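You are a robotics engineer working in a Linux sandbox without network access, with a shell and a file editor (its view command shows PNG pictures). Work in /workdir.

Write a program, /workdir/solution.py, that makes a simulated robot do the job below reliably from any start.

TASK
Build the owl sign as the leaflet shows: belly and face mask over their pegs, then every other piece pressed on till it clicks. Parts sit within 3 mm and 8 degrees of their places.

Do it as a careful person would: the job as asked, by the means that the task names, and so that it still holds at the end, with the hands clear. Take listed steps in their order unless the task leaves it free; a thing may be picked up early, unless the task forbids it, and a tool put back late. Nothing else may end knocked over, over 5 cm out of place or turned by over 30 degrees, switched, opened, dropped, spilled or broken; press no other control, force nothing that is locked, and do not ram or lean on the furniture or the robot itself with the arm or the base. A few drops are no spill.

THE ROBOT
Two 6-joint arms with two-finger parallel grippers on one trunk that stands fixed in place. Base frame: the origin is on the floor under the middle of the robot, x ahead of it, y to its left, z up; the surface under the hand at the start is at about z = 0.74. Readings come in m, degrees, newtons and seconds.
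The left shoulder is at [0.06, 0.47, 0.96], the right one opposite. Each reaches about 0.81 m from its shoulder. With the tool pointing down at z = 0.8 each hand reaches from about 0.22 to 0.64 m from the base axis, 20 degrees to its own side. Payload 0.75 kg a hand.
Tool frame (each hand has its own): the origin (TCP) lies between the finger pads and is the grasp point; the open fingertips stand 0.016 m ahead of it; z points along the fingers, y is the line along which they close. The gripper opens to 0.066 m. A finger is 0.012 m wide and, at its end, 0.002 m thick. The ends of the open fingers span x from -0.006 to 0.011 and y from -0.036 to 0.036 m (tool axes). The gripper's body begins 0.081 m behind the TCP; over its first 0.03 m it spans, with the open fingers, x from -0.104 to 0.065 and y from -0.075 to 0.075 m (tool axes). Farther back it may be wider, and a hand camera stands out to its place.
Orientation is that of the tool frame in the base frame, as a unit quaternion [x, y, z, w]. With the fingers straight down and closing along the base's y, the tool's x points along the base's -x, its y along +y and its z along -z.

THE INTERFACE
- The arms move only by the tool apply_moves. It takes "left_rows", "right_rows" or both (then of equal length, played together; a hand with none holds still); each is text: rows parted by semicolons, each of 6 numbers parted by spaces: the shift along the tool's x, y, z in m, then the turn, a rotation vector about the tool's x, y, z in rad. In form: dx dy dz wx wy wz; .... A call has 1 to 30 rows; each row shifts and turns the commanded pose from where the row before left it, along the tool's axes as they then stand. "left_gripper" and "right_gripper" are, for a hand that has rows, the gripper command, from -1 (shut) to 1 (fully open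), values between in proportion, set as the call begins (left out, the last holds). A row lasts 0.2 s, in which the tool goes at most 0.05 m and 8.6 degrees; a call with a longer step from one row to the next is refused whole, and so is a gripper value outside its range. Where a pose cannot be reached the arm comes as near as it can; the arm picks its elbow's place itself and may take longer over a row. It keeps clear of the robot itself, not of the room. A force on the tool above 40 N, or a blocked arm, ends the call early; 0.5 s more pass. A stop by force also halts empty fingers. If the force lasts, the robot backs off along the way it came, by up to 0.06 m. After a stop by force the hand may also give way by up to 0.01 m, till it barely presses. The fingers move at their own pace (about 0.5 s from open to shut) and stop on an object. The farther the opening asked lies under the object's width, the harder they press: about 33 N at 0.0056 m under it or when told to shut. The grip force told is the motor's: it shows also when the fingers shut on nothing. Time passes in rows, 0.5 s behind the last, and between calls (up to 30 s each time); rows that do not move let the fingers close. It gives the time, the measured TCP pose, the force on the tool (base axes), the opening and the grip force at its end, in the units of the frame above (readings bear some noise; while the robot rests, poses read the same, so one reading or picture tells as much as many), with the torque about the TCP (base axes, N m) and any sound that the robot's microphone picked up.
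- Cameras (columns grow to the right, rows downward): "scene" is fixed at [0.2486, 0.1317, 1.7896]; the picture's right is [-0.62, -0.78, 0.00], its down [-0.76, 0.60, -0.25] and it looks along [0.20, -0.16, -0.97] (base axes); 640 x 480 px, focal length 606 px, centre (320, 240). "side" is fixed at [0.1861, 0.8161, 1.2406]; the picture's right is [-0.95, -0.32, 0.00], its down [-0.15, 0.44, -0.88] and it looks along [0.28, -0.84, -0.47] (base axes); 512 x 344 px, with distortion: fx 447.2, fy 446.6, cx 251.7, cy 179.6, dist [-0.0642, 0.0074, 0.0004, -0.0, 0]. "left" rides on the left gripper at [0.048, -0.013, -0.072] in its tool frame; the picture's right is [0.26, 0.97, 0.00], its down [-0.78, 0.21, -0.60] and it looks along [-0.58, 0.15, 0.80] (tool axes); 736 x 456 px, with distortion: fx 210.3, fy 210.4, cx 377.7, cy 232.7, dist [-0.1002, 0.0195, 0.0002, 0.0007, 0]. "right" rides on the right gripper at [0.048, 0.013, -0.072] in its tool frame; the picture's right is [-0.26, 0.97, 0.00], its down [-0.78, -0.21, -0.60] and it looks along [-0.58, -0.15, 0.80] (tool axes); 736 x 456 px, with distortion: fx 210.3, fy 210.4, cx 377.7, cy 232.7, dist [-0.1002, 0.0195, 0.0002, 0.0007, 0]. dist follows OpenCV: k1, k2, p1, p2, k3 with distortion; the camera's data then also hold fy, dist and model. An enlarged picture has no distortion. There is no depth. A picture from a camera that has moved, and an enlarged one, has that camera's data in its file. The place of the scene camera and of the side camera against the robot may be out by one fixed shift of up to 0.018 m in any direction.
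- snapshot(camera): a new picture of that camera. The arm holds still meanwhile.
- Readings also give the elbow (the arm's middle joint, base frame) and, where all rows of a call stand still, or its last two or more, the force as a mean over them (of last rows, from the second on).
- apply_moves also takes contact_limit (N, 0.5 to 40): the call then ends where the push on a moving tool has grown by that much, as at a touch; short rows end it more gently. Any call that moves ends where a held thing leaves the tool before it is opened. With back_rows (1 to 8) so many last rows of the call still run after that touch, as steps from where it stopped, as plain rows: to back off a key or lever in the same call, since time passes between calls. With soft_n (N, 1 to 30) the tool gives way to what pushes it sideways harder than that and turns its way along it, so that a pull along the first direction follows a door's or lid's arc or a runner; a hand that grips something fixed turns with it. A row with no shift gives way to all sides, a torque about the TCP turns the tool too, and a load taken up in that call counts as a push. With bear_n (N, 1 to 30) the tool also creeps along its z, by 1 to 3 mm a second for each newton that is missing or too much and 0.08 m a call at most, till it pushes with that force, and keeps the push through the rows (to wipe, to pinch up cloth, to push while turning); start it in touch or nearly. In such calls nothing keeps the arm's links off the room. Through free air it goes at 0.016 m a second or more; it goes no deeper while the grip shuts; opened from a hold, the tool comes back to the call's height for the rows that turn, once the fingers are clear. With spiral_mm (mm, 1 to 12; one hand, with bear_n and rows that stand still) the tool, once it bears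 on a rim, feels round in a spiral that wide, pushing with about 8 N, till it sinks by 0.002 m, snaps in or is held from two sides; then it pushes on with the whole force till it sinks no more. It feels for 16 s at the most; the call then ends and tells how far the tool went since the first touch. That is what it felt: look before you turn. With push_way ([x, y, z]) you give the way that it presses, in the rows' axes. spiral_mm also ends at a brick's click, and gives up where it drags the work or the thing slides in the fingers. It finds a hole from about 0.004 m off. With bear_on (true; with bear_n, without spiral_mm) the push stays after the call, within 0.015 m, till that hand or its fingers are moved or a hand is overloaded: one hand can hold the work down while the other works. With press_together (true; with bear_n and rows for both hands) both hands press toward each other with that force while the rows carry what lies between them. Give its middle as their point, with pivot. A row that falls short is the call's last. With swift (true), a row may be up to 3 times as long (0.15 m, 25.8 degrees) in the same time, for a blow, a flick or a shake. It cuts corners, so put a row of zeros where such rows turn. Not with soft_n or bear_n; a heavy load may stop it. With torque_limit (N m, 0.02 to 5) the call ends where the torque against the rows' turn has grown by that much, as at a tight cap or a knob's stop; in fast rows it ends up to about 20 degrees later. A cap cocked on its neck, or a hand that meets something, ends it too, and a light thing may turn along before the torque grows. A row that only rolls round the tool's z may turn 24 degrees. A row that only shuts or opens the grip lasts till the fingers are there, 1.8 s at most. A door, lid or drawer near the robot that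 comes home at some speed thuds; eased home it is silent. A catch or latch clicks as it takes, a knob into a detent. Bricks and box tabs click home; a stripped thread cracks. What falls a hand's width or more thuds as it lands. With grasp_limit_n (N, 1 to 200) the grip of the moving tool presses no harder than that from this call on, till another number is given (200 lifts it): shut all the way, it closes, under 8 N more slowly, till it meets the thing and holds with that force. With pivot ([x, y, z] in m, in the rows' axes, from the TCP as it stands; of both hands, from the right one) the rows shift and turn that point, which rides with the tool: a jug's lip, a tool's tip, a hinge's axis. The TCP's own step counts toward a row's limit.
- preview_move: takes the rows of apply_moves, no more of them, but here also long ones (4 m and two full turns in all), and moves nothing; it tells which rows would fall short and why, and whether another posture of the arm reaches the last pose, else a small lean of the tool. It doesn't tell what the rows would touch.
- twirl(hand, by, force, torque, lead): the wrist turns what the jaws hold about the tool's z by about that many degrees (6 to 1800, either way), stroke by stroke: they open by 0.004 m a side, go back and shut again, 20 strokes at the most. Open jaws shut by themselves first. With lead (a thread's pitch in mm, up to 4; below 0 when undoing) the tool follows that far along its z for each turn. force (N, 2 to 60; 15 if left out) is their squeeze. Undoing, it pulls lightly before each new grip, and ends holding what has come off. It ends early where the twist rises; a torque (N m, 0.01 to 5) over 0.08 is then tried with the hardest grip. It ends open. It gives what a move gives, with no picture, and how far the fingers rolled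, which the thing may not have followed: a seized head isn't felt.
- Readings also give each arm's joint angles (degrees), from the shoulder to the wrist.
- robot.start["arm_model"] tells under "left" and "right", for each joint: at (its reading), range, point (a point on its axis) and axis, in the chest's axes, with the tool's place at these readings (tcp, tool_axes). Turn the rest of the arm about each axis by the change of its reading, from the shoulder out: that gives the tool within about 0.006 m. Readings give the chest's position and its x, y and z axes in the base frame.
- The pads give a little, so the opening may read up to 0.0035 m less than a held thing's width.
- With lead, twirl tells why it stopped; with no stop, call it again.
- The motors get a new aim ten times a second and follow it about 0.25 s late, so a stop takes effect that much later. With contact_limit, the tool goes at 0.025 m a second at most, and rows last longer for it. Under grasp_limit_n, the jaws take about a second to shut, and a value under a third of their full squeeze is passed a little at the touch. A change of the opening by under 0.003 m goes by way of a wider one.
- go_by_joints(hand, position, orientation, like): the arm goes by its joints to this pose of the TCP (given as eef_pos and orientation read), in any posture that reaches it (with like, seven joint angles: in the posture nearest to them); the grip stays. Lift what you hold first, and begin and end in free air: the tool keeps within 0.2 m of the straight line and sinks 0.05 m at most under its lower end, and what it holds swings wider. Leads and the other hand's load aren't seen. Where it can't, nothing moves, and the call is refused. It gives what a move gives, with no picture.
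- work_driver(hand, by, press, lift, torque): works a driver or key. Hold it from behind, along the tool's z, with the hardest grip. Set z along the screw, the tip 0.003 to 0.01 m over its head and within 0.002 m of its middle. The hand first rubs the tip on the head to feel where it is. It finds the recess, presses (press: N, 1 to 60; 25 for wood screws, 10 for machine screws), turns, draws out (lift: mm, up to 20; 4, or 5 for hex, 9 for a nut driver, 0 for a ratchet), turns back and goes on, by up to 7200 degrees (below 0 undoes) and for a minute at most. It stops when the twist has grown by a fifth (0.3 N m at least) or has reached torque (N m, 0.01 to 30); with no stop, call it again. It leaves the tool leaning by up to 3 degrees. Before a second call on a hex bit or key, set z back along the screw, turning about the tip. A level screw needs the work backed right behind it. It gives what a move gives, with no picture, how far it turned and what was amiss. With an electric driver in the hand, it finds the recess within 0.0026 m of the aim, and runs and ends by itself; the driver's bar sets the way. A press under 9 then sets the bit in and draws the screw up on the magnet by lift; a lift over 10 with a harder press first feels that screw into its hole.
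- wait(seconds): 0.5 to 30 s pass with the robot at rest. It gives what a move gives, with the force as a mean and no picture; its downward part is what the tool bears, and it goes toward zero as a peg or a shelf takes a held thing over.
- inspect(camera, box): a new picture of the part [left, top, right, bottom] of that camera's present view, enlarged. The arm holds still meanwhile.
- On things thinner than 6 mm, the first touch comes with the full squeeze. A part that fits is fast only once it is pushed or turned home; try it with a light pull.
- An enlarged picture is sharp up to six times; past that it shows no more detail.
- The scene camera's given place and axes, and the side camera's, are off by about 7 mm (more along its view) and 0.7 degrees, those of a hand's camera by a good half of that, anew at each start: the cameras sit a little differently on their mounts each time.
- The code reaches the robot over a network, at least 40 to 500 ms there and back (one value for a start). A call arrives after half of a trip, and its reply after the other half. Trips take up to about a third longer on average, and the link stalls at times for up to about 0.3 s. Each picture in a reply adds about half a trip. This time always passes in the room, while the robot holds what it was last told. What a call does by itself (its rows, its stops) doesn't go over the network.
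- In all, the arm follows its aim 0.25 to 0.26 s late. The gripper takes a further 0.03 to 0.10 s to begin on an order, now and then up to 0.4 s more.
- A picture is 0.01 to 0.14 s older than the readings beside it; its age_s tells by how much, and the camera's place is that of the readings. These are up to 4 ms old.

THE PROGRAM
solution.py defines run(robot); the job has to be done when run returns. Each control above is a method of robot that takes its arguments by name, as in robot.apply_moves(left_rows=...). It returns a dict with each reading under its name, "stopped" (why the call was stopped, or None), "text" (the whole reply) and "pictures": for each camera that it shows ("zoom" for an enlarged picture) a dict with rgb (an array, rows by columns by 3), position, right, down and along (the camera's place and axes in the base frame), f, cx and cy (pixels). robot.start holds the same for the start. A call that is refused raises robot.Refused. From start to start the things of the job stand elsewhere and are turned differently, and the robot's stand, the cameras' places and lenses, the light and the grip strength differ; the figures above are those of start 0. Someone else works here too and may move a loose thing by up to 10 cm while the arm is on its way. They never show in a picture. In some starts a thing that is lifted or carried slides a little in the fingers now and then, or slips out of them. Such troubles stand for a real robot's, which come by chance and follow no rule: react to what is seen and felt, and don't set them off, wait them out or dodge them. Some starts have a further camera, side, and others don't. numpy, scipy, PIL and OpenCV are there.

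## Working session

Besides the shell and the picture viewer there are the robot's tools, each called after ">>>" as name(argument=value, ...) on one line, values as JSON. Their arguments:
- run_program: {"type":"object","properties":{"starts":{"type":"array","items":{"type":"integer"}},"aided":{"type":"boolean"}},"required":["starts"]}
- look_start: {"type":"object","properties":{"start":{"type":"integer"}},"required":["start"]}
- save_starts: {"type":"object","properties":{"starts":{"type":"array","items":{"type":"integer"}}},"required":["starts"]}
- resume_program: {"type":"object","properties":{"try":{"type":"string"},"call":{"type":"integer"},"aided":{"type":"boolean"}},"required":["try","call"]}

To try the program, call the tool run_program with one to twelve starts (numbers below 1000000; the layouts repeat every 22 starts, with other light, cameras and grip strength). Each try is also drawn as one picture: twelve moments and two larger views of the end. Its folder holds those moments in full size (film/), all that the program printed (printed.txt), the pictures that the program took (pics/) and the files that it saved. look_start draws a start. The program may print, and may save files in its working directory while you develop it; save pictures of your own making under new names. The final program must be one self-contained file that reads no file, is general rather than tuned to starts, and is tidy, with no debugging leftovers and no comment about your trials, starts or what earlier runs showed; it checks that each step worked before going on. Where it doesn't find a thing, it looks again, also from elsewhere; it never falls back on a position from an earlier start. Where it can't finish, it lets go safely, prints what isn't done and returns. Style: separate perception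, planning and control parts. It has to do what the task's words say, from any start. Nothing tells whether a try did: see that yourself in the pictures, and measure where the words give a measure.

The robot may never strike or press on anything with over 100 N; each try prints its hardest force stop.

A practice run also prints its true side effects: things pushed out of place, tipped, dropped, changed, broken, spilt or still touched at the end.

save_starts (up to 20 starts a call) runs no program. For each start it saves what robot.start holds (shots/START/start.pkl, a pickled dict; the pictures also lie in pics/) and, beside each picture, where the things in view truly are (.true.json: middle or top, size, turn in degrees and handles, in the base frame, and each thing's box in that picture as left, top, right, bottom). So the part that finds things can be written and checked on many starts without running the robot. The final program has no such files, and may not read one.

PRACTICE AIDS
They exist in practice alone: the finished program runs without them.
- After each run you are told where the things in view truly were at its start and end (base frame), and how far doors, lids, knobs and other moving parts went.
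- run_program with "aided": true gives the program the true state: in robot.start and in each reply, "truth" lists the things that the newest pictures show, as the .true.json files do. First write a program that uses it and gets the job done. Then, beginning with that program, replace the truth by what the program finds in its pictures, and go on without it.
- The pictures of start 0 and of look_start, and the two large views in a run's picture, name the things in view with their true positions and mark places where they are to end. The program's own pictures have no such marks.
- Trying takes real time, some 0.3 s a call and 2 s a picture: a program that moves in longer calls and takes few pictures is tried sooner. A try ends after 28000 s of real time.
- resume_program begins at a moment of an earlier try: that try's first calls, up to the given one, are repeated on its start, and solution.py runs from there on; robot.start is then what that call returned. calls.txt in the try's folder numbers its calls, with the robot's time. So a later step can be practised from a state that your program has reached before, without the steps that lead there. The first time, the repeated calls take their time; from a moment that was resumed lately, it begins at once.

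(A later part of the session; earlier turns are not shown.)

View /workdir/view/a.png

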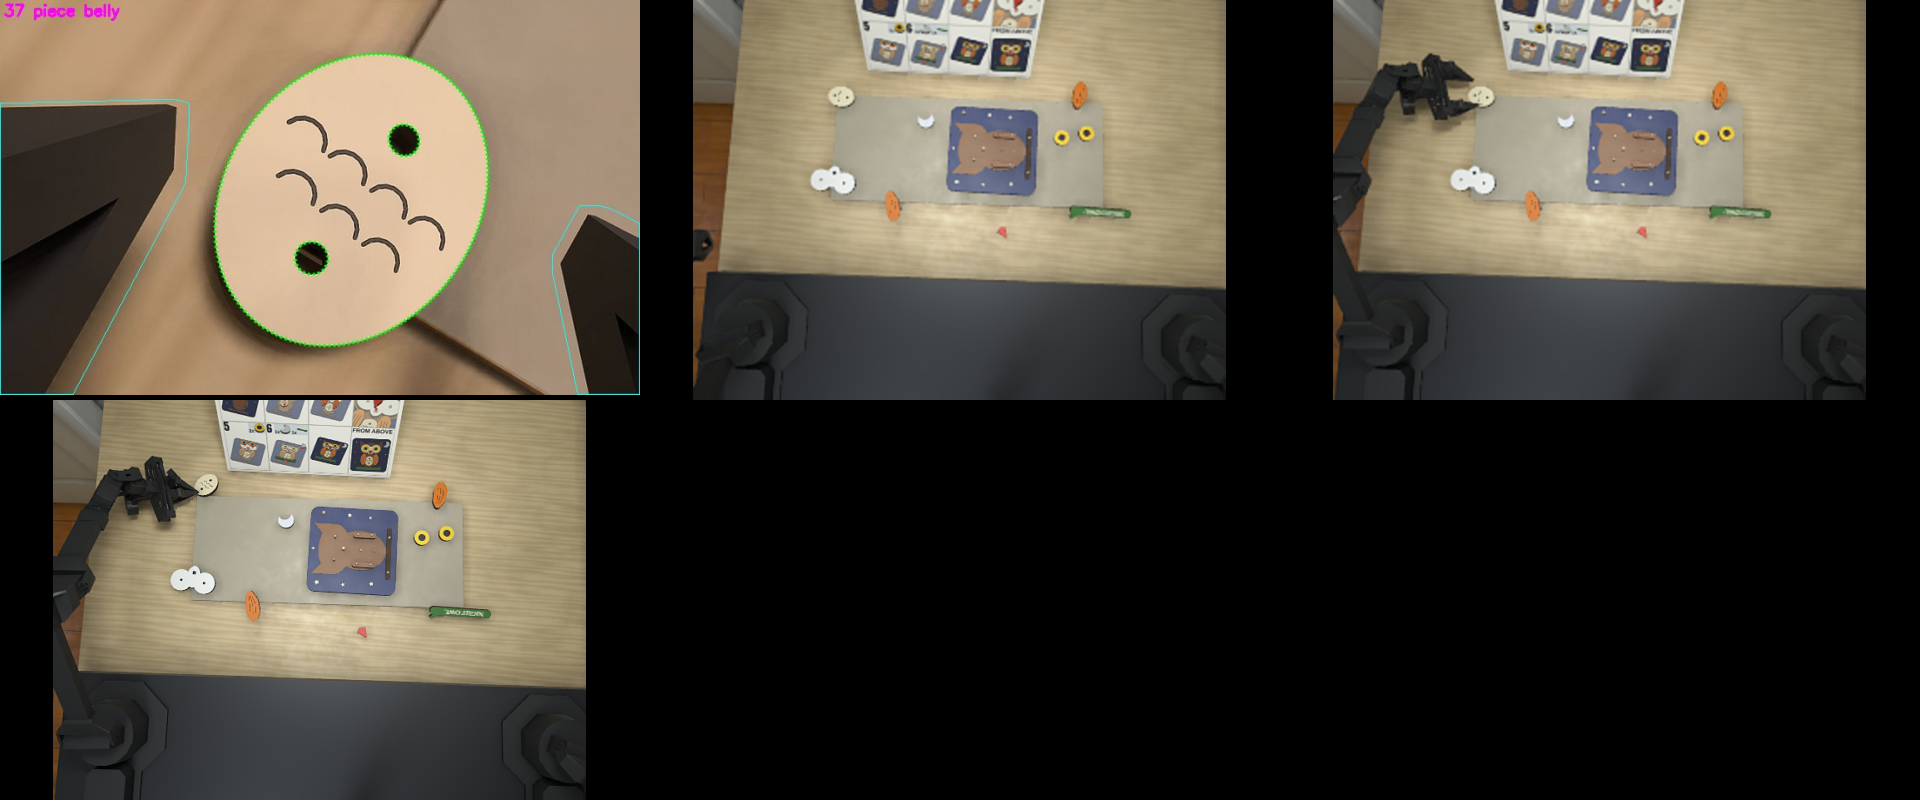

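```bash
cd /workdir && wc -l src/*.py && cat src/a_geometry.py src/b_models.py
```

```text
  201 src/a_geometry.py
  147 src/b_models.py
  178 src/c_vision.py
   49 src/d_cameras.py
  225 src/d_search.py
  101 src/e_kinematics.py
   77 src/f_world.py
  230 src/g_planner.py
  139 src/h_arm.py
  144 src/i_task.py
 1491 total
import copy
import functools
import itertools

import numpy as np
import cv2
from scipy.ndimage import maximum_filter1d
from scipy.optimize import least_squares, lsq_linear
from scipy.spatial.transform import Rotation

MM = 0.001
UP = np.array([0.0, 0.0, 1.0])


# ----------------------------------------------------------------------------
# Geometry: poses are 4 x 4 matrices, lengths are metres, angles are radians
# ----------------------------------------------------------------------------

def turn(vector):
    return cv2.Rodrigues(np.asarray(vector, float))[0]


def turn_vector(matrix):
    return Rotation.from_matrix(matrix).as_rotvec()


def make_pose(position=(0, 0, 0), axes=np.eye(3)):
    pose = np.zeros(np.shape(axes)[:-2] + (4, 4))
    pose[..., :3, :3], pose[..., :3, 3], pose[..., 3, 3] = axes, position, 1
    return pose


def flat_pose(x, y, z, yaw=0.0):
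    return make_pose((x, y, z), turn(yaw * UP))


def inverse(pose):
    return np.linalg.inv(pose)


def apply(pose, points):
    return np.asarray(points) @ pose[:3, :3].T + pose[:3, 3]


def apply_each(poses, points):
    """The points as carried by each of the poses."""
    return points @ np.swapaxes(poses[..., :3, :3], -1, -2) + poses[..., None, :3, 3]


def shifted(poses, shift):
    poses = np.array(poses)
    poses[..., :3, 3] += shift
    return poses


def nudged(pose, step):
    """The pose shifted by step[:3] and turned about its own origin by step[3:]."""
    return make_pose(pose[:3, 3] + step[:3], turn(step[3:]) @ pose[:3, :3])


def difference(pose, base):
    """The step that nudges base onto pose."""
    return np.r_[pose[:3, 3] - base[:3, 3], turn_vector(pose[:3, :3] @ base[:3, :3].T)]


def subdivided(poses, shift, angle=0.11):
    """The poses with more between them, so that no step is longer than shift or turns by more than angle."""
    finer = [poses[0]]
    for before, after in zip(poses, poses[1:]):
        step = difference(after, before)
        count = 1 + int(max(norm(step[:3]) / shift, norm(step[3:]) / angle))
        finer += [nudged(before, step * (k + 1) / count) for k in range(count)]
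    return np.array(finer)


def turned_about(poses, vectors, points):
    """Each pose turned by its rotation vector about its point."""
    turns = Rotation.from_rotvec(vectors).as_matrix()
    poses = np.array(poses)
    poses[..., :3, 3] = points + np.einsum("...ij,...j->...i", turns, poses[..., :3, 3] - points)
    poses[..., :3, :3] = turns @ poses[..., :3, :3]
    return poses


def yaw_of(pose):
    return np.arctan2(pose[1, 0] - pose[0, 1], pose[0, 0] + pose[1, 1])


def tilt_of(pose):
    return np.arccos(np.clip(pose[2, 2], -1, 1))


def levelled(pose):
    return flat_pose(*pose[:3, 3], yaw_of(pose))


def angle_between(a, b):
    return np.arccos(np.clip(np.sum(unit(a) * unit(b), -1), -1, 1))


def wrapped(angle):
    return (angle + np.pi) % (2 * np.pi) - np.pi


def norm(vectors):
    return np.linalg.norm(vectors, axis=-1)


def unit(vectors):
    return vectors / np.maximum(norm(vectors), 1e-12)[..., None]


def with_z(points, z):
    points = np.asarray(points, float)
    return np.concatenate([points, np.broadcast_to(z, points.shape[:-1])[..., None]], -1)


def centroid(corners):
    """The middle and the area of a polygon."""
    moments = cv2.moments(np.asarray(corners, np.float32))
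    return np.array([moments["m10"], moments["m01"]]) / max(moments["m00"], 1e-9), moments["m00"]


# Flat shapes are signed distance functions of points in millimetres.

def ellipse(x, y, a, b=None):
    radii = np.array([a, b or a], float)

    def distance(p):
        q = (p - (x, y)) / radii + 1e-9
        return norm(q) * (norm(q) - 1) / norm(q / radii)
    return distance


def polygon(corners, radius=0.0):
    """A polygon, or a line if it has two corners, widened by radius."""
    corners = np.asarray(corners, float)

    def distance(p):
        nearest = np.full(p.shape[:-1], np.inf)
        inside = np.zeros(p.shape[:-1], bool)
        for a, b in zip(corners, np.roll(corners, -1, 0)):
            edge, q = b - a, p - a
            along = np.clip(q @ edge / (edge @ edge), 0, 1)
            nearest = np.minimum(nearest, norm(q - along[..., None] * edge))
            if edge[1]:
                inside ^= (((a[1] > p[..., 1]) != (b[1] > p[..., 1]))
                           & (q[..., 0] < q[..., 1] * edge[0] / edge[1]))
        return np.where(inside, -nearest, nearest) - radius
    return distance


def box(x, y, width, height, radius=0.0):
    def distance(p):
        q = np.abs(p - (x, y)) - (width / 2 - radius, height / 2 - radius)
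        return norm(np.maximum(q, 0)) + np.minimum(q.max(-1), 0) - radius
    return distance


def star(x, y, radius, waist=0.42):
    angles = np.pi / 2 + np.arange(10) * np.pi / 5
    radii = radius * np.tile([1, waist], 5)
    return polygon(np.c_[x + radii * np.cos(angles), y + radii * np.sin(angles)])


def union(*shapes):
    return lambda p: np.min([shape(p) for shape in shapes], axis=0)


def without(shape, *cuts):
    return lambda p: np.max([shape(p)] + [-cut(p) for cut in cuts], axis=0)


def mirrored(shape):
    return lambda p: shape(p * (-1, 1))


def slope(shape, p, step=0.01):
    return np.stack([shape(p + d) - shape(p - d) for d in step * np.eye(2)], -1) / (2 * step)


def outlines(shape, extent, spacing):
    """The shape's closed borders, each as evenly spaced points in millimetres."""
    cell = 0.5
    axis = np.arange(-extent, extent, cell)
    inside = shape(np.stack(np.meshgrid(axis, axis), -1)) < 0
    borders = []
    for contour in cv2.findContours(inside.astype(np.uint8), cv2.RETR_LIST, cv2.CHAIN_APPROX_NONE)[0]:
        points = contour[:, 0] * cell - extent
        if len(points) < 12:
            continue
        for resample in (True, False):
            for _ in range(3):
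                points = points - shape(points)[:, None] * unit(slope(shape, points))
            if resample:
                ring = np.vstack([points, points[:1]])
                length = np.r_[0, np.cumsum(norm(np.diff(ring, axis=0)))]
                stops = np.linspace(0, length[-1], max(12, int(length[-1] / spacing)), endpoint=False)
                points = np.c_[np.interp(stops, length, ring[:, 0]), np.interp(stops, length, ring[:, 1])]
        borders.append(points)
    return borders


# ----------------------------------------------------------------------------
# The kit: shapes in millimetres, with z = 0 on a thing's coloured top
# ----------------------------------------------------------------------------

THICKNESS = 10 * MM
PEG_LENGTH = 8 * MM


class Face:
    """A level face of one colour, and the edge of it that pictures show."""

    def __init__(self, shape, top, bottom, edge=None):
        self.shape, self.top, self.bottom, self.edge = shape, top, bottom, edge or shape


class Model:
    """Points and outward normals along the edges of a thing's faces, and along the foot of its wall."""

    def __init__(self, faces, extent, spacing, shade, feet):
        self.faces, self.shade = faces, shade
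        axis = np.arange(-extent, extent, 2 * spacing)
        grid = np.stack(np.meshgrid(axis, axis), -1).reshape(-1, 2)
        rows = []
        for number, face in enumerate(faces):
            face.inner_points = with_z(grid[face.shape(grid) < -2.5], face.top) * MM
            for rank, border in enumerate(sorted(outlines(face.edge, extent, spacing), key=len, reverse=True)):
                normals = unit(slope(face.edge, border))
                aside = 0.5 * normals[:, ::-1] * (-1, 1)
                smooth = np.sum(unit(slope(face.edge, border + aside))
                                * unit(slope(face.edge, border - aside)), 1) > 0.85
                for is_foot in range(2 if feet and rank == 0 else 1):
                    height = face.bottom if is_foot else face.top
                    rows += [(*point * MM, height * MM, *normal, 0, number, (face.top - face.bottom) * MM, is_foot)
                             for point, normal in zip(border[smooth], normals[smooth])]
        rows = np.array(rows)
        self.points, self.normals, self.face_index = rows[:, :3], rows[:, 3:6], rows[:, 6].astype(int)
        self.wall, self.is_foot = rows[:, 7], rows[:, 8] > 0


class Kind:
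    """One sort of piece: its outline, colour, sockets and engraved lines."""

    def __init__(self, name, shape, tint, sockets, cuts=(), lines=(), clicks=True):
        self.name, self.shape, self.tint, self.clicks = name, shape, tint, clicks
        self.engraving = with_z(np.reshape(lines, (-1, 2)), 0.0) * MM
        self.sockets = with_z(sockets, -10.0) * MM
        self.model = Model([Face(without(shape, *cuts), 0, -10)], 80, 1.0, 0.35, feet=True)
        self.ring = with_z(outlines(shape, 80, 2.0)[0], 0.0) * MM
        self.middle, self.area = centroid(self.ring[:, :2] / MM)
        self.middle = with_z(self.middle, 0.0) * MM
        self.radius = norm(self.ring - self.middle).max()

    def solid(self, pose):
        """The lower and the upper ring of the piece at this pose."""
        return apply(pose, np.stack([self.ring - THICKNESS * UP, self.ring]))


WING_SHAPE = polygon([(-6, 27), (0.2, 27.8), (8.1, 13.6), (8.3, -12.9), (0, -31), (-5.7, -20.4), (-9.6, 9)], 8)
FEATHERS = np.array([np.linspace(a, b, 10) for x, tip in ((-8, -3.7), (-1, -0.2), (6, 3.3))
                     for a, b in (((x, 19), (x + 2.5, -3)), ((x + 2.5, -3), (tip, -25.5)))])
SCALLOPS = [(x + 4.7 * np.cos(a), y - 4.7 * np.sin(a)) for a in np.linspace(0.3, np.pi - 0.3, 7)
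            for x, y in ((-11, 8.3), (0, 8.3), (11, 8.3), (-16, -1.7), (-5.5, -1.7), (5.5, -1.7), (16, -1.7))]
BELLY = Kind("belly", ellipse(0, 0, 26, 33), "white", [(0, 16), (0, -16)],
             [ellipse(0, 16, 3.3), ellipse(0, -16, 3.3)], SCALLOPS, clicks=False)
MASK = Kind("face mask", union(ellipse(29, 0, 26.5), ellipse(-29, 0, 26.5), ellipse(0, -12, 17, 27)), "white",
            [(29, 0), (-29, 0), (0, -22)],
            [ellipse(29, 0, 3.3), ellipse(-29, 0, 3.3), box(0, -22, 8.3, 8.3)], clicks=False)
RIGHT_WING = Kind("right wing", WING_SHAPE, "orange", [(0.3, 15.4), (0.3, -18.6)], lines=FEATHERS)
LEFT_WING = Kind("left wing", mirrored(WING_SHAPE), "orange", [(-0.3, 15.4), (-0.3, -18.6)],
                 lines=FEATHERS * (-1, 1))
BEAK = Kind("beak", polygon([(0, 12.84), (9.92, 7.69), (0, -13.04), (-9.92, 7.69)], 1.69), "red", [(0, 2.3)])
EYE = Kind("eye", ellipse(0, 0, 18.5), "yellow", [(0, 0)], [ellipse(0, 0, 9)])
MOON = Kind("moon", without(ellipse(0, 0, 20), ellipse(-16.72, 5.71, 16.43)), "white", [(8, 0)])
BRANCH = Kind("branch", union(box(0, 0, 150, 20, 8), polygon([(53.8, 6), (70, 17)], 4)), "green",
              [(-52, 0), (36, 0)])
KINDS = (BELLY, MASK, LEFT_WING, RIGHT_WING, BEAK, EYE, MOON, BRANCH)

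EAR = polygon([(39.3, 78.2), (64, 100), (64, 44.4)])
BODY = union(ellipse(0, 46, 64, 40), ellipse(0, -18, 50, 64), EAR, mirrored(EAR))
BAR = box(-4, -89, 130, 12, 5)
BASE = box(0, 0, 216, 220, 20)
PADS = [box(x, -27, 14, 56, 6) for x in (-37, 37)]
STARS = union(*[star(x, y, radius + 0.25, 0.43) for x, y, radius in
                [(-85, 85, 7), (0, 99, 4), (-88, 20, 5), (90, 12, 6), (-82, -50, 6), (86, -40, 4)]])
SKY = without(BASE, BODY, BAR)
PLAQUE = Model([Face(SKY, 0, -10, BASE), Face(SKY, 0, 0, lambda p: -STARS(p)), Face(BODY, 3, 0), Face(BAR, 3, 0)],
               115, 2.0, 0.7, feet=False)

PEGS = [(ellipse(x, y, 3), top) for x, y, top in
        [(-29, 46, 21), (29, 46, 21), (0, -20, 11), (0, -52, 11), (-37, -10, 21), (-37, -44, 21), (37, -10, 21),
         (37, -44, 21), (-52, -89, 11), (36, -89, 11)]] + [(box(0, 24, 8, 8), 21), (box(92, 78, 8, 8), 8)]
BOARD = box(0, 0, 270, 680)
LEAFLET = box(125, 0, 250, 420)

# The leaflet's steps: each piece, and where its top ends up on the plaque.
STEPS = [(kind, flat_pose(x * MM, y * MM, z * MM)) for kind, x, y, z in [
    (BELLY, 0, -36, 13), (MASK, 0, 46, 13), (LEFT_WING, -36.7, -25.4, 23), (RIGHT_WING, 36.7, -25.4, 23),
    (BEAK, 0, 21.7, 23), (EYE, -29, 46, 23), (EYE, 29, 46, 23), (MOON, 84, 78, 10), (BRANCH, 0, -89, 13)]]


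def prism(shape, extent, bottom, top, spacing=3.0):
    ring = outlines(shape, extent, spacing)[0]
    return np.stack([with_z(ring, float(bottom)), with_z(ring, float(top))]) * MM


def slab(x, y, bottom, top):
    ring = [(x[0], y[0]), (x[1], y[0]), (x[1], y[1]), (x[0], y[1])]
    return np.stack([with_z(ring, bottom), with_z(ring, top)]) * MM


PLAQUE_LAYERS = [prism(BASE, 115, -10, 0, 8), prism(BODY, 115, 0, 3), prism(BAR, 115, 0, 3)]
PLAQUE_STUDS = [prism(pad, 60, 3, 13) for pad in PADS] + [prism(peg, 100, 0, top) for peg, top in PEGS]
BOARD_THICKNESS = 9 * MM
BOARD_SLAB = slab((-135, 135), (-340, 340), -9.0, 0.0)
LEAFLET_HALF_WIDTH, LEAFLET_SLOPE = 0.215, 0.3

# The gripper in the tool frame. Each finger is a wedge whose end is a short edge along x.
FULL_OPENING = 0.066
TIP = np.array([3, 0, 16]) * MM
TIP_HALF_WIDTH = 5 * MM
FINGER_SECTIONS = [((16, -2, 8, 0, 2), (-40, -21, 20, 4, 25)), ((-38, -21, 20, 4, 27), (-58, -21, 24, 4, 30)),
                   ((-58, -30, 10, 4, 40), (-70, -60, 10, 4, 60))]
HAND_BLOCKS = [slab((-104, 65), (-75, 75), -81.0, -111.0), slab((35, 62), (-30, 30), -62.0, -81.0),
               slab((-60, 60), (-60, 60), -111.0, -240.0)]


def finger_solids(opening):
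    return [np.array([[(x, side * (opening / 2 / MM + y), z) for x, y in ((x0, y0), (x1, y0), (x1, y1), (x0, y1))]
                      for z, x0, x1, y0, y1 in section]) * MM for section in FINGER_SECTIONS for side in (-1, 1)]


def surface_points(rings, fractions, per_side):
    """Points on the walls of a four-sided solid."""
    levels = rings[0] + np.reshape(fractions, (-1, 1, 1)) * (rings[1] - rings[0])
    steps = np.arange(per_side)[:, None, None, None] / per_side
    return (levels + steps * (np.roll(levels, 1, 1) - levels)).reshape(-1, 3)


FINGER_POINTS = np.vstack([surface_points(rings, [0, 0.06, 0.15, 0.3, 0.55, 1], 2) for rings in finger_solids(0)[:2]])
FINGER_SIDES = np.repeat([[0, -0.5, 0], [0, 0.5, 0]], len(FINGER_POINTS) // 2, 0)
HAND_POINTS = np.vstack([surface_points(rings, [0, 1], 5 if rank == 0 else 2) for rank, rings in enumerate(HAND_BLOCKS)])


def finger_points(openings):
    return FINGER_POINTS + np.asarray(openings)[..., None, None] * FINGER_SIDES
```

```bash
cd /workdir && cat src/c_vision.py src/d_cameras.py src/d_search.py
```

```text
# ----------------------------------------------------------------------------
# Perception: fitting the models to the edges in pictures
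# ----------------------------------------------------------------------------

class View:
    """An enlarged picture, which has no distortion, and the pose of its camera."""

    def __init__(self, picture, pose=None):
        self.rgb = np.asarray(picture["rgb"], np.float32)
        self.height, self.width = self.rgb.shape[:2]
        self.focal = np.array([picture["f"], picture.get("fy", picture["f"])], float)
        self.centre = np.array([picture["cx"], picture["cy"]]) - 0.5
        axes = np.array([picture["right"], picture["down"], picture["along"]]).T
        self.given_pose = make_pose(picture["position"], Rotation.from_matrix(axes).as_matrix())
        self.pose = self.given_pose if pose is None else pose
        self.blocked = np.zeros(self.rgb.shape[:2], np.uint8)

    @property
    def eye(self):
        return self.pose[:3, 3]

    def project(self, points):
        local = (points - self.eye) @ self.pose[:3, :3]
        return self.centre + self.focal * local[..., :2] / np.maximum(local[..., 2:], 0.005)

    def rays(self, pixels):
        return with_z((pixels - self.centre) / self.focal, 1.0) @ self.pose[:3, :3].T

    def on_level(self, pixels, z):
        """Where the rays through these pixels meet the level plane at height z."""
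        rays = self.rays(pixels)
        return self.eye + rays * ((z - self.eye[2]) / np.minimum(rays[..., 2:], -0.05))

    def colours(self, pixels):
        pixels = np.asarray(pixels, np.float32)
        grid = pixels if pixels.ndim == 3 else pixels[:, None]
        found = cv2.remap(self.rgb, grid, None, cv2.INTER_LINEAR, borderMode=cv2.BORDER_REPLICATE)
        return found.reshape(pixels.shape[:-1] + (3,))

    def shows(self, pixels, blocked=None, margin=4):
        blocked = self.blocked if blocked is None else blocked
        limit = np.array([self.width, self.height]) - 1
        column, row = np.moveaxis(np.clip(np.rint(pixels), 0, limit).astype(int), -1, 0)
        return np.all((pixels > margin) & (pixels < limit - margin), -1) & (blocked[row, column] == 0)

    def cover(self, solids, margin=3):
        """The blocked pixels together with those behind these solids, each a lower and an upper ring."""
        blocked = np.zeros_like(self.blocked)
        for rings in solids:
            lower, upper = np.clip(self.project(rings), -5000, 5000).round().astype(np.int32)
            for ring in (lower, upper):
                cv2.fillPoly(blocked, [ring], 1)
            for wall in np.stack([lower, upper, np.roll(upper, 1, 0), np.roll(lower, 1, 0)], 1):
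                cv2.fillConvexPoly(blocked, wall, 1)
        return cv2.dilate(blocked, np.ones((2 * margin + 1,) * 2, np.uint8)) | self.blocked


def log_colour(rgb):
    return np.log(rgb + 14.0)


def likeness(colours, reference, shade):
    """From 0 to 1, how well log colours agree with a reference that may be shaded by this much."""
    gap = colours - reference
    brightness = gap.mean(-1)
    hue = norm(gap - brightness[..., None])
    return np.exp(-0.5 * ((hue / 0.17) ** 2 + (brightness / shade) ** 2))


class Edges:
    """Points of a model's outline and where one view shows them."""

    def __init__(self, view, blocked, model, pose, reach):
        self.view = view
        normals = model.normals @ pose[:3, :3].T
        sight = unit(view.eye - apply(pose, model.points))
        facing = np.sum(normals * sight, -1)
        points = model.points
        world = apply(pose, points)
        pixels = view.project(world)
        tangents = view.project(world + MM * np.cross(pose[:3, 2], normals)) - pixels
        across = unit(tangents[:, ::-1] * (-1, 1))
        scale = view.focal[0] / np.maximum((world - view.eye) @ view.pose[:3, 2], 0.005)
        wall_shows = facing * model.wall * scale > 3.5
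        keep = view.shows(pixels, blocked) & (~model.is_foot | wall_shows) & (sight @ pose[:3, 2] > 0.15)
        self.index = np.flatnonzero(keep)
        self.points, self.across, self.scale = points[keep], across[keep], scale[keep]
        self.is_foot = model.is_foot[keep]
        self.pixels, self.strength = pixels[keep], np.zeros(len(self.index))
        if len(self.index):
            self._search(model, self._face_colours(model, pose, blocked), reach)

    def _face_colours(self, model, pose, blocked):
        colours = []
        for face in model.faces:
            pixels = self.view.project(apply(pose, face.inner_points))
            pixels = pixels[self.view.shows(pixels, blocked)]
            colours.append(np.median(log_colour(self.view.colours(pixels)), 0) if len(pixels) else np.zeros(3))
        return np.array(colours)[model.face_index[self.index]]

    def _search(self, model, face_colours, reach):
        """Along each normal, take the best step from the face's colour to any other."""
        reach = np.clip(reach * self.scale, 2.5, 45)[:, None]
        half = int(np.ceil(reach.max())) + 6
        steps = np.arange(-half, half + 1.0)
        line = self.pixels[:, None] + steps[:, None] * self.across[:, None]
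        along = self.across[:, None, ::-1] * (-1, 1)
        profile = np.mean([self.view.colours(line + side * along) for side in (-1, 0, 1)], 0)
        logs = log_colour(profile)
        at = lambda values, offset: values[:, 6 + offset:len(steps) - 6 + offset]
        change = norm(np.gradient(profile, axis=1))
        like = likeness(logs, face_colours[:, None], model.shade)
        inside = np.maximum(at(like, -2), at(like, -3))
        outside = (at(like, 2) + at(like, 4) + at(like, 6)) / 3
        darkness = np.clip((face_colours.max() - at(logs, -2).max(-1)) / 0.8, 0, 1)
        brightening = at(logs, 2).mean(-1) > at(logs, -2).mean(-1)
        fitting = np.where(self.is_foot[:, None], darkness * brightening, inside * (1 - 0.7 * outside))
        contrast = norm(at(logs, 2) - at(logs, -2))
        peak = (at(change, 0) >= at(change, -1)) & (at(change, 0) > at(change, 1))
        sharpness = at(change, 0) / (at(change, 0) + 5)
        score = fitting * peak * sharpness * np.minimum(contrast / 0.4, 1)
        offsets = steps[6:-6]
        best = np.argmax(score * np.exp(-0.7 * (offsets / reach) ** 2) * (np.abs(offsets) <= reach + 0.5), 1)
        rows = np.arange(len(best))
        before, middle, after = (at(change, k)[rows, best] for k in (-1, 0, 1))
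        fraction = np.clip(0.5 * (before - after) / np.minimum(before - 2 * middle + after, -1e-6), -0.5, 0.5)
        self.strength = np.clip(score[rows, best] / 0.25 - 0.2, 0, 1)
        self.pixels = self.pixels + (offsets[best] + fraction)[:, None] * self.across

    def misses(self, pose):
        """How many pixels the outline lies outside the found edges at this pose."""
        return np.sum((self.view.project(apply(pose, self.points)) - self.pixels) * self.across, -1)


class Fit:
    """A pose, the share of the visible outline that confirms it, and its uncertainty."""

    def __init__(self, pose, support=0.0, count=0, error=np.inf, covariance=None):
        self.pose, self.support, self.count, self.error = pose, support, count, error
        self.covariance = np.eye(6) if covariance is None else covariance


def fit_edges(model, views, pose, reach, leeway, solids=(), prior=None):
    """Refine a pose that is within reach of the truth.

    leeway holds the six standard deviations by which the pose is expected to differ from the prior.
    """
    prior = pose if prior is None else prior
    stiffness = np.diag(1 / np.square(leeway))
    blocked = [view.cover(solids) for view in views]
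    probes = np.diag([1e-5] * 3 + [1e-4] * 3)
    reaches = [reach]
    while reaches[-1] > 0.8 * MM:
        reaches.append(reaches[-1] * 0.55)
    for reach in reaches + reaches[-1:]:
        edges = [Edges(view, mask, model, pose, reach) for view, mask in zip(views, blocked)]
        is_foot, scale, strength = (np.concatenate([getattr(e, name) for e in edges])
                                    for name in ("is_foot", "scale", "strength"))
        if np.sum(strength > 0.5) < 8:
            return Fit(pose)
        misses = lambda at: np.concatenate([e.misses(at) for e in edges])
        residual = misses(pose)
        jacobian = np.stack([(misses(nudged(pose, p)) - residual) / p.sum() for p in probes], 1)
        for width in (1.2, 0.7, 0.45):
            limit = np.maximum(width * np.minimum(reach * scale, 45), 1.3)
            trust = strength * np.where(is_foot, 0.3, 1.0) * np.maximum(1 - (residual / limit) ** 2, 0) ** 2
            weight = trust / np.maximum(0.5, 0.25 * limit) ** 2
            normal = jacobian.T @ (weight[:, None] * jacobian) + stiffness
            step = -np.linalg.solve(normal, jacobian.T @ (weight * residual) + stiffness @ difference(pose, prior))
            pose = nudged(pose, step)
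            residual = misses(pose)
    agrees = (np.abs(residual) < np.maximum(1.0, 0.25 * MM * scale)) & (strength > 0.3)
    tops = ~is_foot
    support = (np.sum(agrees & tops) + 0.3 * np.sum(agrees & is_foot)) / (tops.sum() + 0.3 * is_foot.sum())
    error = np.sqrt(np.sum(trust * residual ** 2) / max(trust.sum(), 1e-6))
    return Fit(pose, support, int(np.sum(agrees & tops)), error, np.linalg.inv(normal))


# ----------------------------------------------------------------------------
# Perception: taking pictures
# ----------------------------------------------------------------------------

class Camera:
    """Takes enlarged pictures of chosen parts of a camera's view."""

    def __init__(self, robot, name):
        self.robot, self.name = robot, name
        picture = robot.start["pictures"][name]
        self.lens = View(picture)
        self.distortion = np.array(picture.get("dist", np.zeros(5)), float)
        self.size = np.array([self.lens.width, self.lens.height], float)

    def pixels(self, local):
        """Where the plain, distorted picture shows these points of the camera's frame."""
        flat = np.clip(local[:, :2] / np.maximum(local[:, 2:], 0.01), -1.7, 1.7)
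        squared = np.sum(flat ** 2, 1, keepdims=True)
        k1, k2, _, _, k3 = self.distortion
        return self.lens.centre + self.lens.focal * flat * (1 + squared * (k1 + squared * (k2 + squared * k3)))

    def enlarge(self, low, high):
        span = self.size * np.clip(np.max((high - low) / self.size), 1 / 6, 1)
        corner = np.clip((low + high - span) / 2, 0, self.size - span)
        box = np.rint(np.r_[corner, corner + span]).astype(int).tolist()
        return View(self.robot.inspect(camera=self.name, box=box)["pictures"]["zoom"])

    def mosaic(self, local, zoom):
        """One view of all these points of the camera's frame, pieced together from enlarged pictures."""
        pixels = self.pixels(local)
        low, high = np.clip(pixels.min(0), 0, self.size), np.clip(pixels.max(0), 0, self.size)
        counts = np.maximum(np.ceil((high - low) * zoom / self.size), 1).astype(int)
        cell = (high - low) / counts
        tiles = [self.enlarge(low + cell * place - 3, low + cell * (place + np.ones(2)) + 3)
                 for place in np.ndindex(*counts)]
        whole = copy.copy(tiles[0])
        corners = np.array([(np.array([[0, 0], [t.width, t.height]]) - t.centre) / t.focal for t in tiles])
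        whole.centre = -corners[:, 0].min(0) * whole.focal
        whole.width, whole.height = (corners[:, 1].max(0) * whole.focal + whole.centre).astype(int)
        whole.rgb = np.zeros((whole.height, whole.width, 3), np.float32)
        whole.blocked = np.ones((whole.height, whole.width), np.uint8)
        for tile in tiles:
            scale = whole.focal / tile.focal
            warp = np.c_[np.diag(scale), whole.centre - scale * tile.centre]
            for source, target in ((tile.rgb, whole.rgb), (tile.blocked, whole.blocked)):
                cv2.warpAffine(source, warp, (whole.width, whole.height), target, borderMode=cv2.BORDER_TRANSPARENT)
        return whole


# ----------------------------------------------------------------------------
# Perception: finding things whose place is not known
# ----------------------------------------------------------------------------

WORK_LOW, WORK_HIGH = np.array([0.16, -0.58]), np.array([0.86, 0.58])

# For each colour: how to weigh the log colours, the range in which its pieces stand out, and their hues.
TINTS = {"orange": ((1, -0.8, -0.2), (0.22, 0.75), (25, 70)), "red": ((1, -1, 0), (0.25, 0.9), (-30, 28)),
         "yellow": ((0.3, 0.7, -1), (0.35, 1.1), (68, 105)), "green": ((-0.7, 1, -0.3), (0.08, 0.4), (100, 170)),
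         "white": ((0, 0.2, 0.8), (4.5, 5.58), None)}


class Plan:
    """A view redrawn as from straight above, true for things at height z."""

    def __init__(self, view, z, cell, low=WORK_LOW, high=WORK_HIGH):
        self.low, self.z, self.cell = np.asarray(low), z, cell
        columns, rows = np.ceil((high - self.low) / cell).astype(int)
        pixels = view.project(self.points(np.stack(np.meshgrid(np.arange(columns), np.arange(rows)), -1)))
        self.seen = view.shows(pixels)
        self.logs = log_colour(view.colours(pixels))

    def points(self, cells):
        return with_z(self.low + np.asarray(cells) * self.cell, self.z)

    def cells(self, points):
        return (points[..., :2] - self.low) / self.cell

    def channel(self, weights):
        return self.logs @ np.array(weights, np.float32)

    def match(self, values, pattern, extent, yaws):
        """The flat pose at which a pattern of weights agrees best with the values."""
        axis = np.arange(-int(extent / self.cell), int(extent / self.cell) + 1) * self.cell / MM
        kernel = pattern(np.stack(np.meshgrid(axis, axis), -1)).astype(np.float32)
        values = np.where(self.seen, values, 0).astype(np.float32)

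        def best_at(yaw):
            warp = cv2.getRotationMatrix2D((len(axis) // 2,) * 2, -np.degrees(yaw), 1)
            agreement = cv2.filter2D(values, -1, cv2.warpAffine(kernel, warp, kernel.shape),
                                     borderType=cv2.BORDER_CONSTANT)
            _, score, _, cell = cv2.minMaxLoc(agreement)
            return score, cell, yaw
        yaw = max(map(best_at, yaws))[2]
        _, cell, yaw = max(map(best_at, yaw + np.linspace(-0.6, 0.6, 9) * (yaws[1] - yaws[0])))
        return flat_pose(*self.points(cell), yaw)

    def blobs(self, tint, smallest, largest, allowed):
        """The borders, in cells, of patches of this colour with an area in the range, in square millimetres."""
        weights, span, _ = TINTS[tint]
        values = cv2.GaussianBlur(self.channel(weights), (0, 0), 0.6)
        for level in np.linspace(*span, 24 if tint == "white" else 12):
            patches = ((values > level) & self.seen).astype(np.uint8)
            patches = cv2.morphologyEx(patches, cv2.MORPH_OPEN, np.ones((2, 2), np.uint8))
            borders, family = cv2.findContours(patches, cv2.RETR_CCOMP, cv2.CHAIN_APPROX_NONE)
            for border, links in zip(borders, family[0] if borders else ()):
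                if links[3] < 0 and smallest < cv2.contourArea(border) * (self.cell / MM) ** 2 < largest:
                    if allowed(self.points(border[:, 0].mean(0))):
                        yield border[:, 0] - 0.5


def rim(shape, width):
    """Weights of 1 just inside a shape and -1 just outside."""
    return lambda p: -np.sign(shape(p)) * (np.abs(shape(p)) < width)


def find_plaque(view, z):
    plan = Plan(view, z, 3 * MM)
    blueness = np.clip((plan.channel((-1, 0, 1)) - 0.1) / 0.15, -1, 1)
    guess = plan.match(blueness, lambda p: -np.sign(SKY(p)) * (BASE(p) < 12), 0.165, np.radians(np.arange(0, 360, 6)))
    return fit_edges(PLAQUE, [view], guess, 6 * MM, [0.02, 0.02, 0.03, 0.03, 0.03, 0.1])


def find_board(view, z):
    plan = Plan(view, z, 2.5 * MM)
    greyness = plan.channel((-1, 0, 1))
    greyness = np.clip(greyness - cv2.blur(np.minimum(greyness, -0.1), (25, 25)), -0.06, 0.06)
    return plan.match(greyness, rim(BOARD, 12), 0.38, np.radians(np.arange(-90, 90, 3)))


def find_leaflet(view, z):
    """The pose of the middle of the leaflet's front edge, with x toward its back."""
    plan = Plan(view, z, 3 * MM)
    whiteness = plan.channel((-1, 0, 2))
    whiteness = np.clip(whiteness - np.median(whiteness[plan.seen]), -0.1, 0.7)
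    return plan.match(whiteness, lambda p: rim(LEAFLET, 12)(p) * (p[..., 0] < 30), 0.23,
                      np.radians(np.arange(-60, 60, 3)))


TRIAL_TILTS = np.array([(0.0, 0.0, 0.0)] + [(tilt * np.cos(way), tilt * np.sin(way), 0) for tilt in (0.25, 0.5, 0.72)
                                            for way in np.arange(8) * np.pi / 4])
TRIAL_AXES = np.array([[turn(tilt) @ turn(yaw * UP) for yaw in np.arange(48) * np.pi / 24] for tilt in TRIAL_TILTS])


def guess_poses(kind, plan, border, eye):
    """Poses that would show the piece with this border, the likeliest first, and how many mm each is off."""
    centre = centroid(border)[0]
    reach = int(1.3 * kind.radius / plan.cell) + 4
    away = np.ones((2 * reach + 1,) * 2, np.uint8)
    local = np.clip(np.rint(border - centre).astype(int) + reach, 0, 2 * reach)
    away[local[:, 1], local[:, 0]] = 0
    gaps = cv2.distanceTransform(away, cv2.DIST_L2, 3) * plan.cell / MM
    middle = plan.points(centre)
    sight = (middle - eye) / (middle - eye)[2]
    rings = (kind.ring[::1 + len(kind.ring) // 60] - kind.middle) @ np.swapaxes(TRIAL_AXES, -1, -2)
    cells = np.clip(np.rint((rings - rings[..., 2:] * sight)[..., :2] / plan.cell).astype(int) + reach, 0, 2 * reach)
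    misses = np.sqrt(np.mean(gaps[cells[..., 1], cells[..., 0]] ** 2, -1))
    misses += 0.35 * norm(TRIAL_TILTS)[:, None]
    guesses = []
    for _ in range(4):
        tilt, yaw = np.unravel_index(np.argmin(misses), misses.shape)
        axes = TRIAL_AXES[tilt, yaw]
        guesses.append((misses[tilt, yaw], make_pose(middle - axes @ kind.middle, axes)))
        apart = np.abs(wrapped((np.arange(48) - yaw) * np.pi / 24)) * (kind is not EYE)
        misses[(norm(TRIAL_TILTS - TRIAL_TILTS[tilt]) < 0.45)[:, None] & (apart < 0.8)] = np.inf
    return guesses


def seen_logs(view, points, blocked=None):
    pixels = view.project(points)
    pixels = pixels[view.shows(pixels, blocked)]
    return log_colour(view.colours(pixels)) if len(pixels) else np.zeros((0, 3))


def has_tint(kind, colour):
    red, green = -np.diff(colour)
    hues = TINTS[kind.tint][2]
    if hues is None:
        return np.hypot(red, green) < 0.42 and colour.mean() > 4.2
    return np.hypot(red, green) > 0.25 and hues[0] < np.degrees(np.arctan2(green, red)) < hues[1]


def merit(kind, view, fit, blocked=None):
    """How well a fit explains the picture, about 1 at best: edges, colour, dark walls and engraving count."""
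    model, pose = kind.model, fit.pose
    top = seen_logs(view, apply(pose, model.faces[0].inner_points), blocked)
    if len(top) < 5 or not has_tint(kind, np.median(top, 0)):
        return 0.0
    score = fit.support - 0.3 * min(fit.error, 1)
    lines = seen_logs(view, apply(pose, kind.engraving), blocked)
    if len(lines) > 10:
        score += np.clip(top.mean() - lines.mean(), -0.1, 0.3)
    points, normals = apply(pose, model.points[model.is_foot]), model.normals[model.is_foot] @ pose[:3, :3].T
    facing = np.sum(normals * unit(view.eye - points), 1)
    for chosen, offset, dark in ((facing > 0.25, 0.0, True), (facing < -0.05, 1.3 * MM, False)):
        down = 0.5 if dark else 0.0
        beside = seen_logs(view, (points + (1 - down) * THICKNESS * pose[:3, 2] + offset * normals)[chosen], blocked)
        wrong = (beside[:, 1] < min(np.median(top[:, 1]) - 0.2, 4.35)) != dark
        score -= 0.3 * wrong.sum() / len(points)
    return score


def right_way_up(kind, views, pose, blocked=None):
    """The belly's outline is the same both ways round; its scallops tell which way it lies."""
    if kind is not BELLY:
        return pose
    ways = [pose, pose @ flat_pose(0, 0, 0, np.pi)]
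    brightness = np.zeros(2)
    for view in views:
        pixels = view.project(np.array([apply(way, kind.engraving) for way in ways]))
        brightness += np.sum(log_colour(view.colours(pixels)).mean(-1) * view.shows(pixels, blocked).all(0), 1)
    return ways[np.argmin(brightness)]


def find_pieces(kinds, view, z, allowed):
    """The loose pieces of these kinds in the view, as (merit, kind, pose), the surest first."""
    plan = Plan(view, z, MM)
    found = []
    for kind in kinds:
        spots = []
        for border in plan.blobs(kind.tint, 0.4 * kind.area, 1.3 * kind.area, allowed):
            spots.append(guess_poses(kind, plan, border, view.eye))
        spots.sort(key=lambda guesses: guesses[0][0])
        tried = []
        for guesses in spots:
            place = apply(guesses[0][1], kind.middle)
            if guesses[0][0] > 3 or len(tried) == 4 or any(norm(place - other) < 0.012 for other in tried):
                continue
            tried.append(place)
            fits = [fit_edges(kind.model, [view], pose, 3 * MM, [0.01, 0.01, 0.005, 0.15, 0.15, 0.3])
                    for miss, pose in guesses if miss < guesses[0][0] + 1.2]
            for fit in fits:
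                fit.pose = right_way_up(kind, [view], fit.pose)
            best = max(fits, key=lambda fit: merit(kind, view, fit) - 0.1 * tilt_of(fit.pose))
            found.append((merit(kind, view, best), kind, best.pose))
    pieces = []
    for candidate in sorted(found, key=lambda piece: -piece[0]):
        if candidate[0] > 0.4 and all(norm(candidate[2][:2, 3] - other[2][:2, 3]) > 0.015 for other in pieces):
            pieces.append(candidate)
    return pieces


def refine_piece(kind, views, guess, solids, reach):
    """The merit and pose of the best fit near a guess whose tilt may be wrong."""
    middle = apply(guess, kind.middle)
    level = shifted(levelled(guess), middle - apply(levelled(guess), kind.middle))
    starts = [guess, level] + [turned_about(level, tilt, middle) for tilt in TRIAL_TILTS[9:17]]
    blocked = views[-1].cover(solids)
    best, pose = -np.inf, guess
    for rank, start in enumerate(starts):
        if rank < 2 or best < 0.85:
            fit = fit_edges(kind.model, views, start, reach, [0.01, 0.01, 0.006, 0.2, 0.2, 0.3], solids)
            fit.pose = right_way_up(kind, views[-1:], fit.pose, blocked)
            score = merit(kind, views[-1], fit, blocked) - 0.05 * tilt_of(fit.pose)
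            if score > best:
                best, pose = score, fit.pose
    return best, pose


def refine_plaque(view, guess, solids, doubt):
    """The best fit of the plaque near a guess that may be off by as much as doubt."""
    best = Fit(guess)
    for x, y in sorted(itertools.product((0, -1, 1), repeat=2), key=norm):
        if best.support < 0.75:
            start = shifted(guess, (doubt * x, doubt * y, 0))
            move = start @ inverse(guess)
            fit = fit_edges(PLAQUE, [view], start, max(0.7 * doubt, 3 * MM), np.repeat([2 * doubt, 8 * doubt], 3),
                            [apply(move, rings) for rings in solids])
            move = fit.pose @ inverse(guess)
            fit = fit_edges(PLAQUE, [view], fit.pose, 2 * MM, np.repeat([0.01, 0.05], 3),
                            [apply(move, rings) for rings in solids])
            best = max(best, fit, key=lambda one: one.support)
    return best
```

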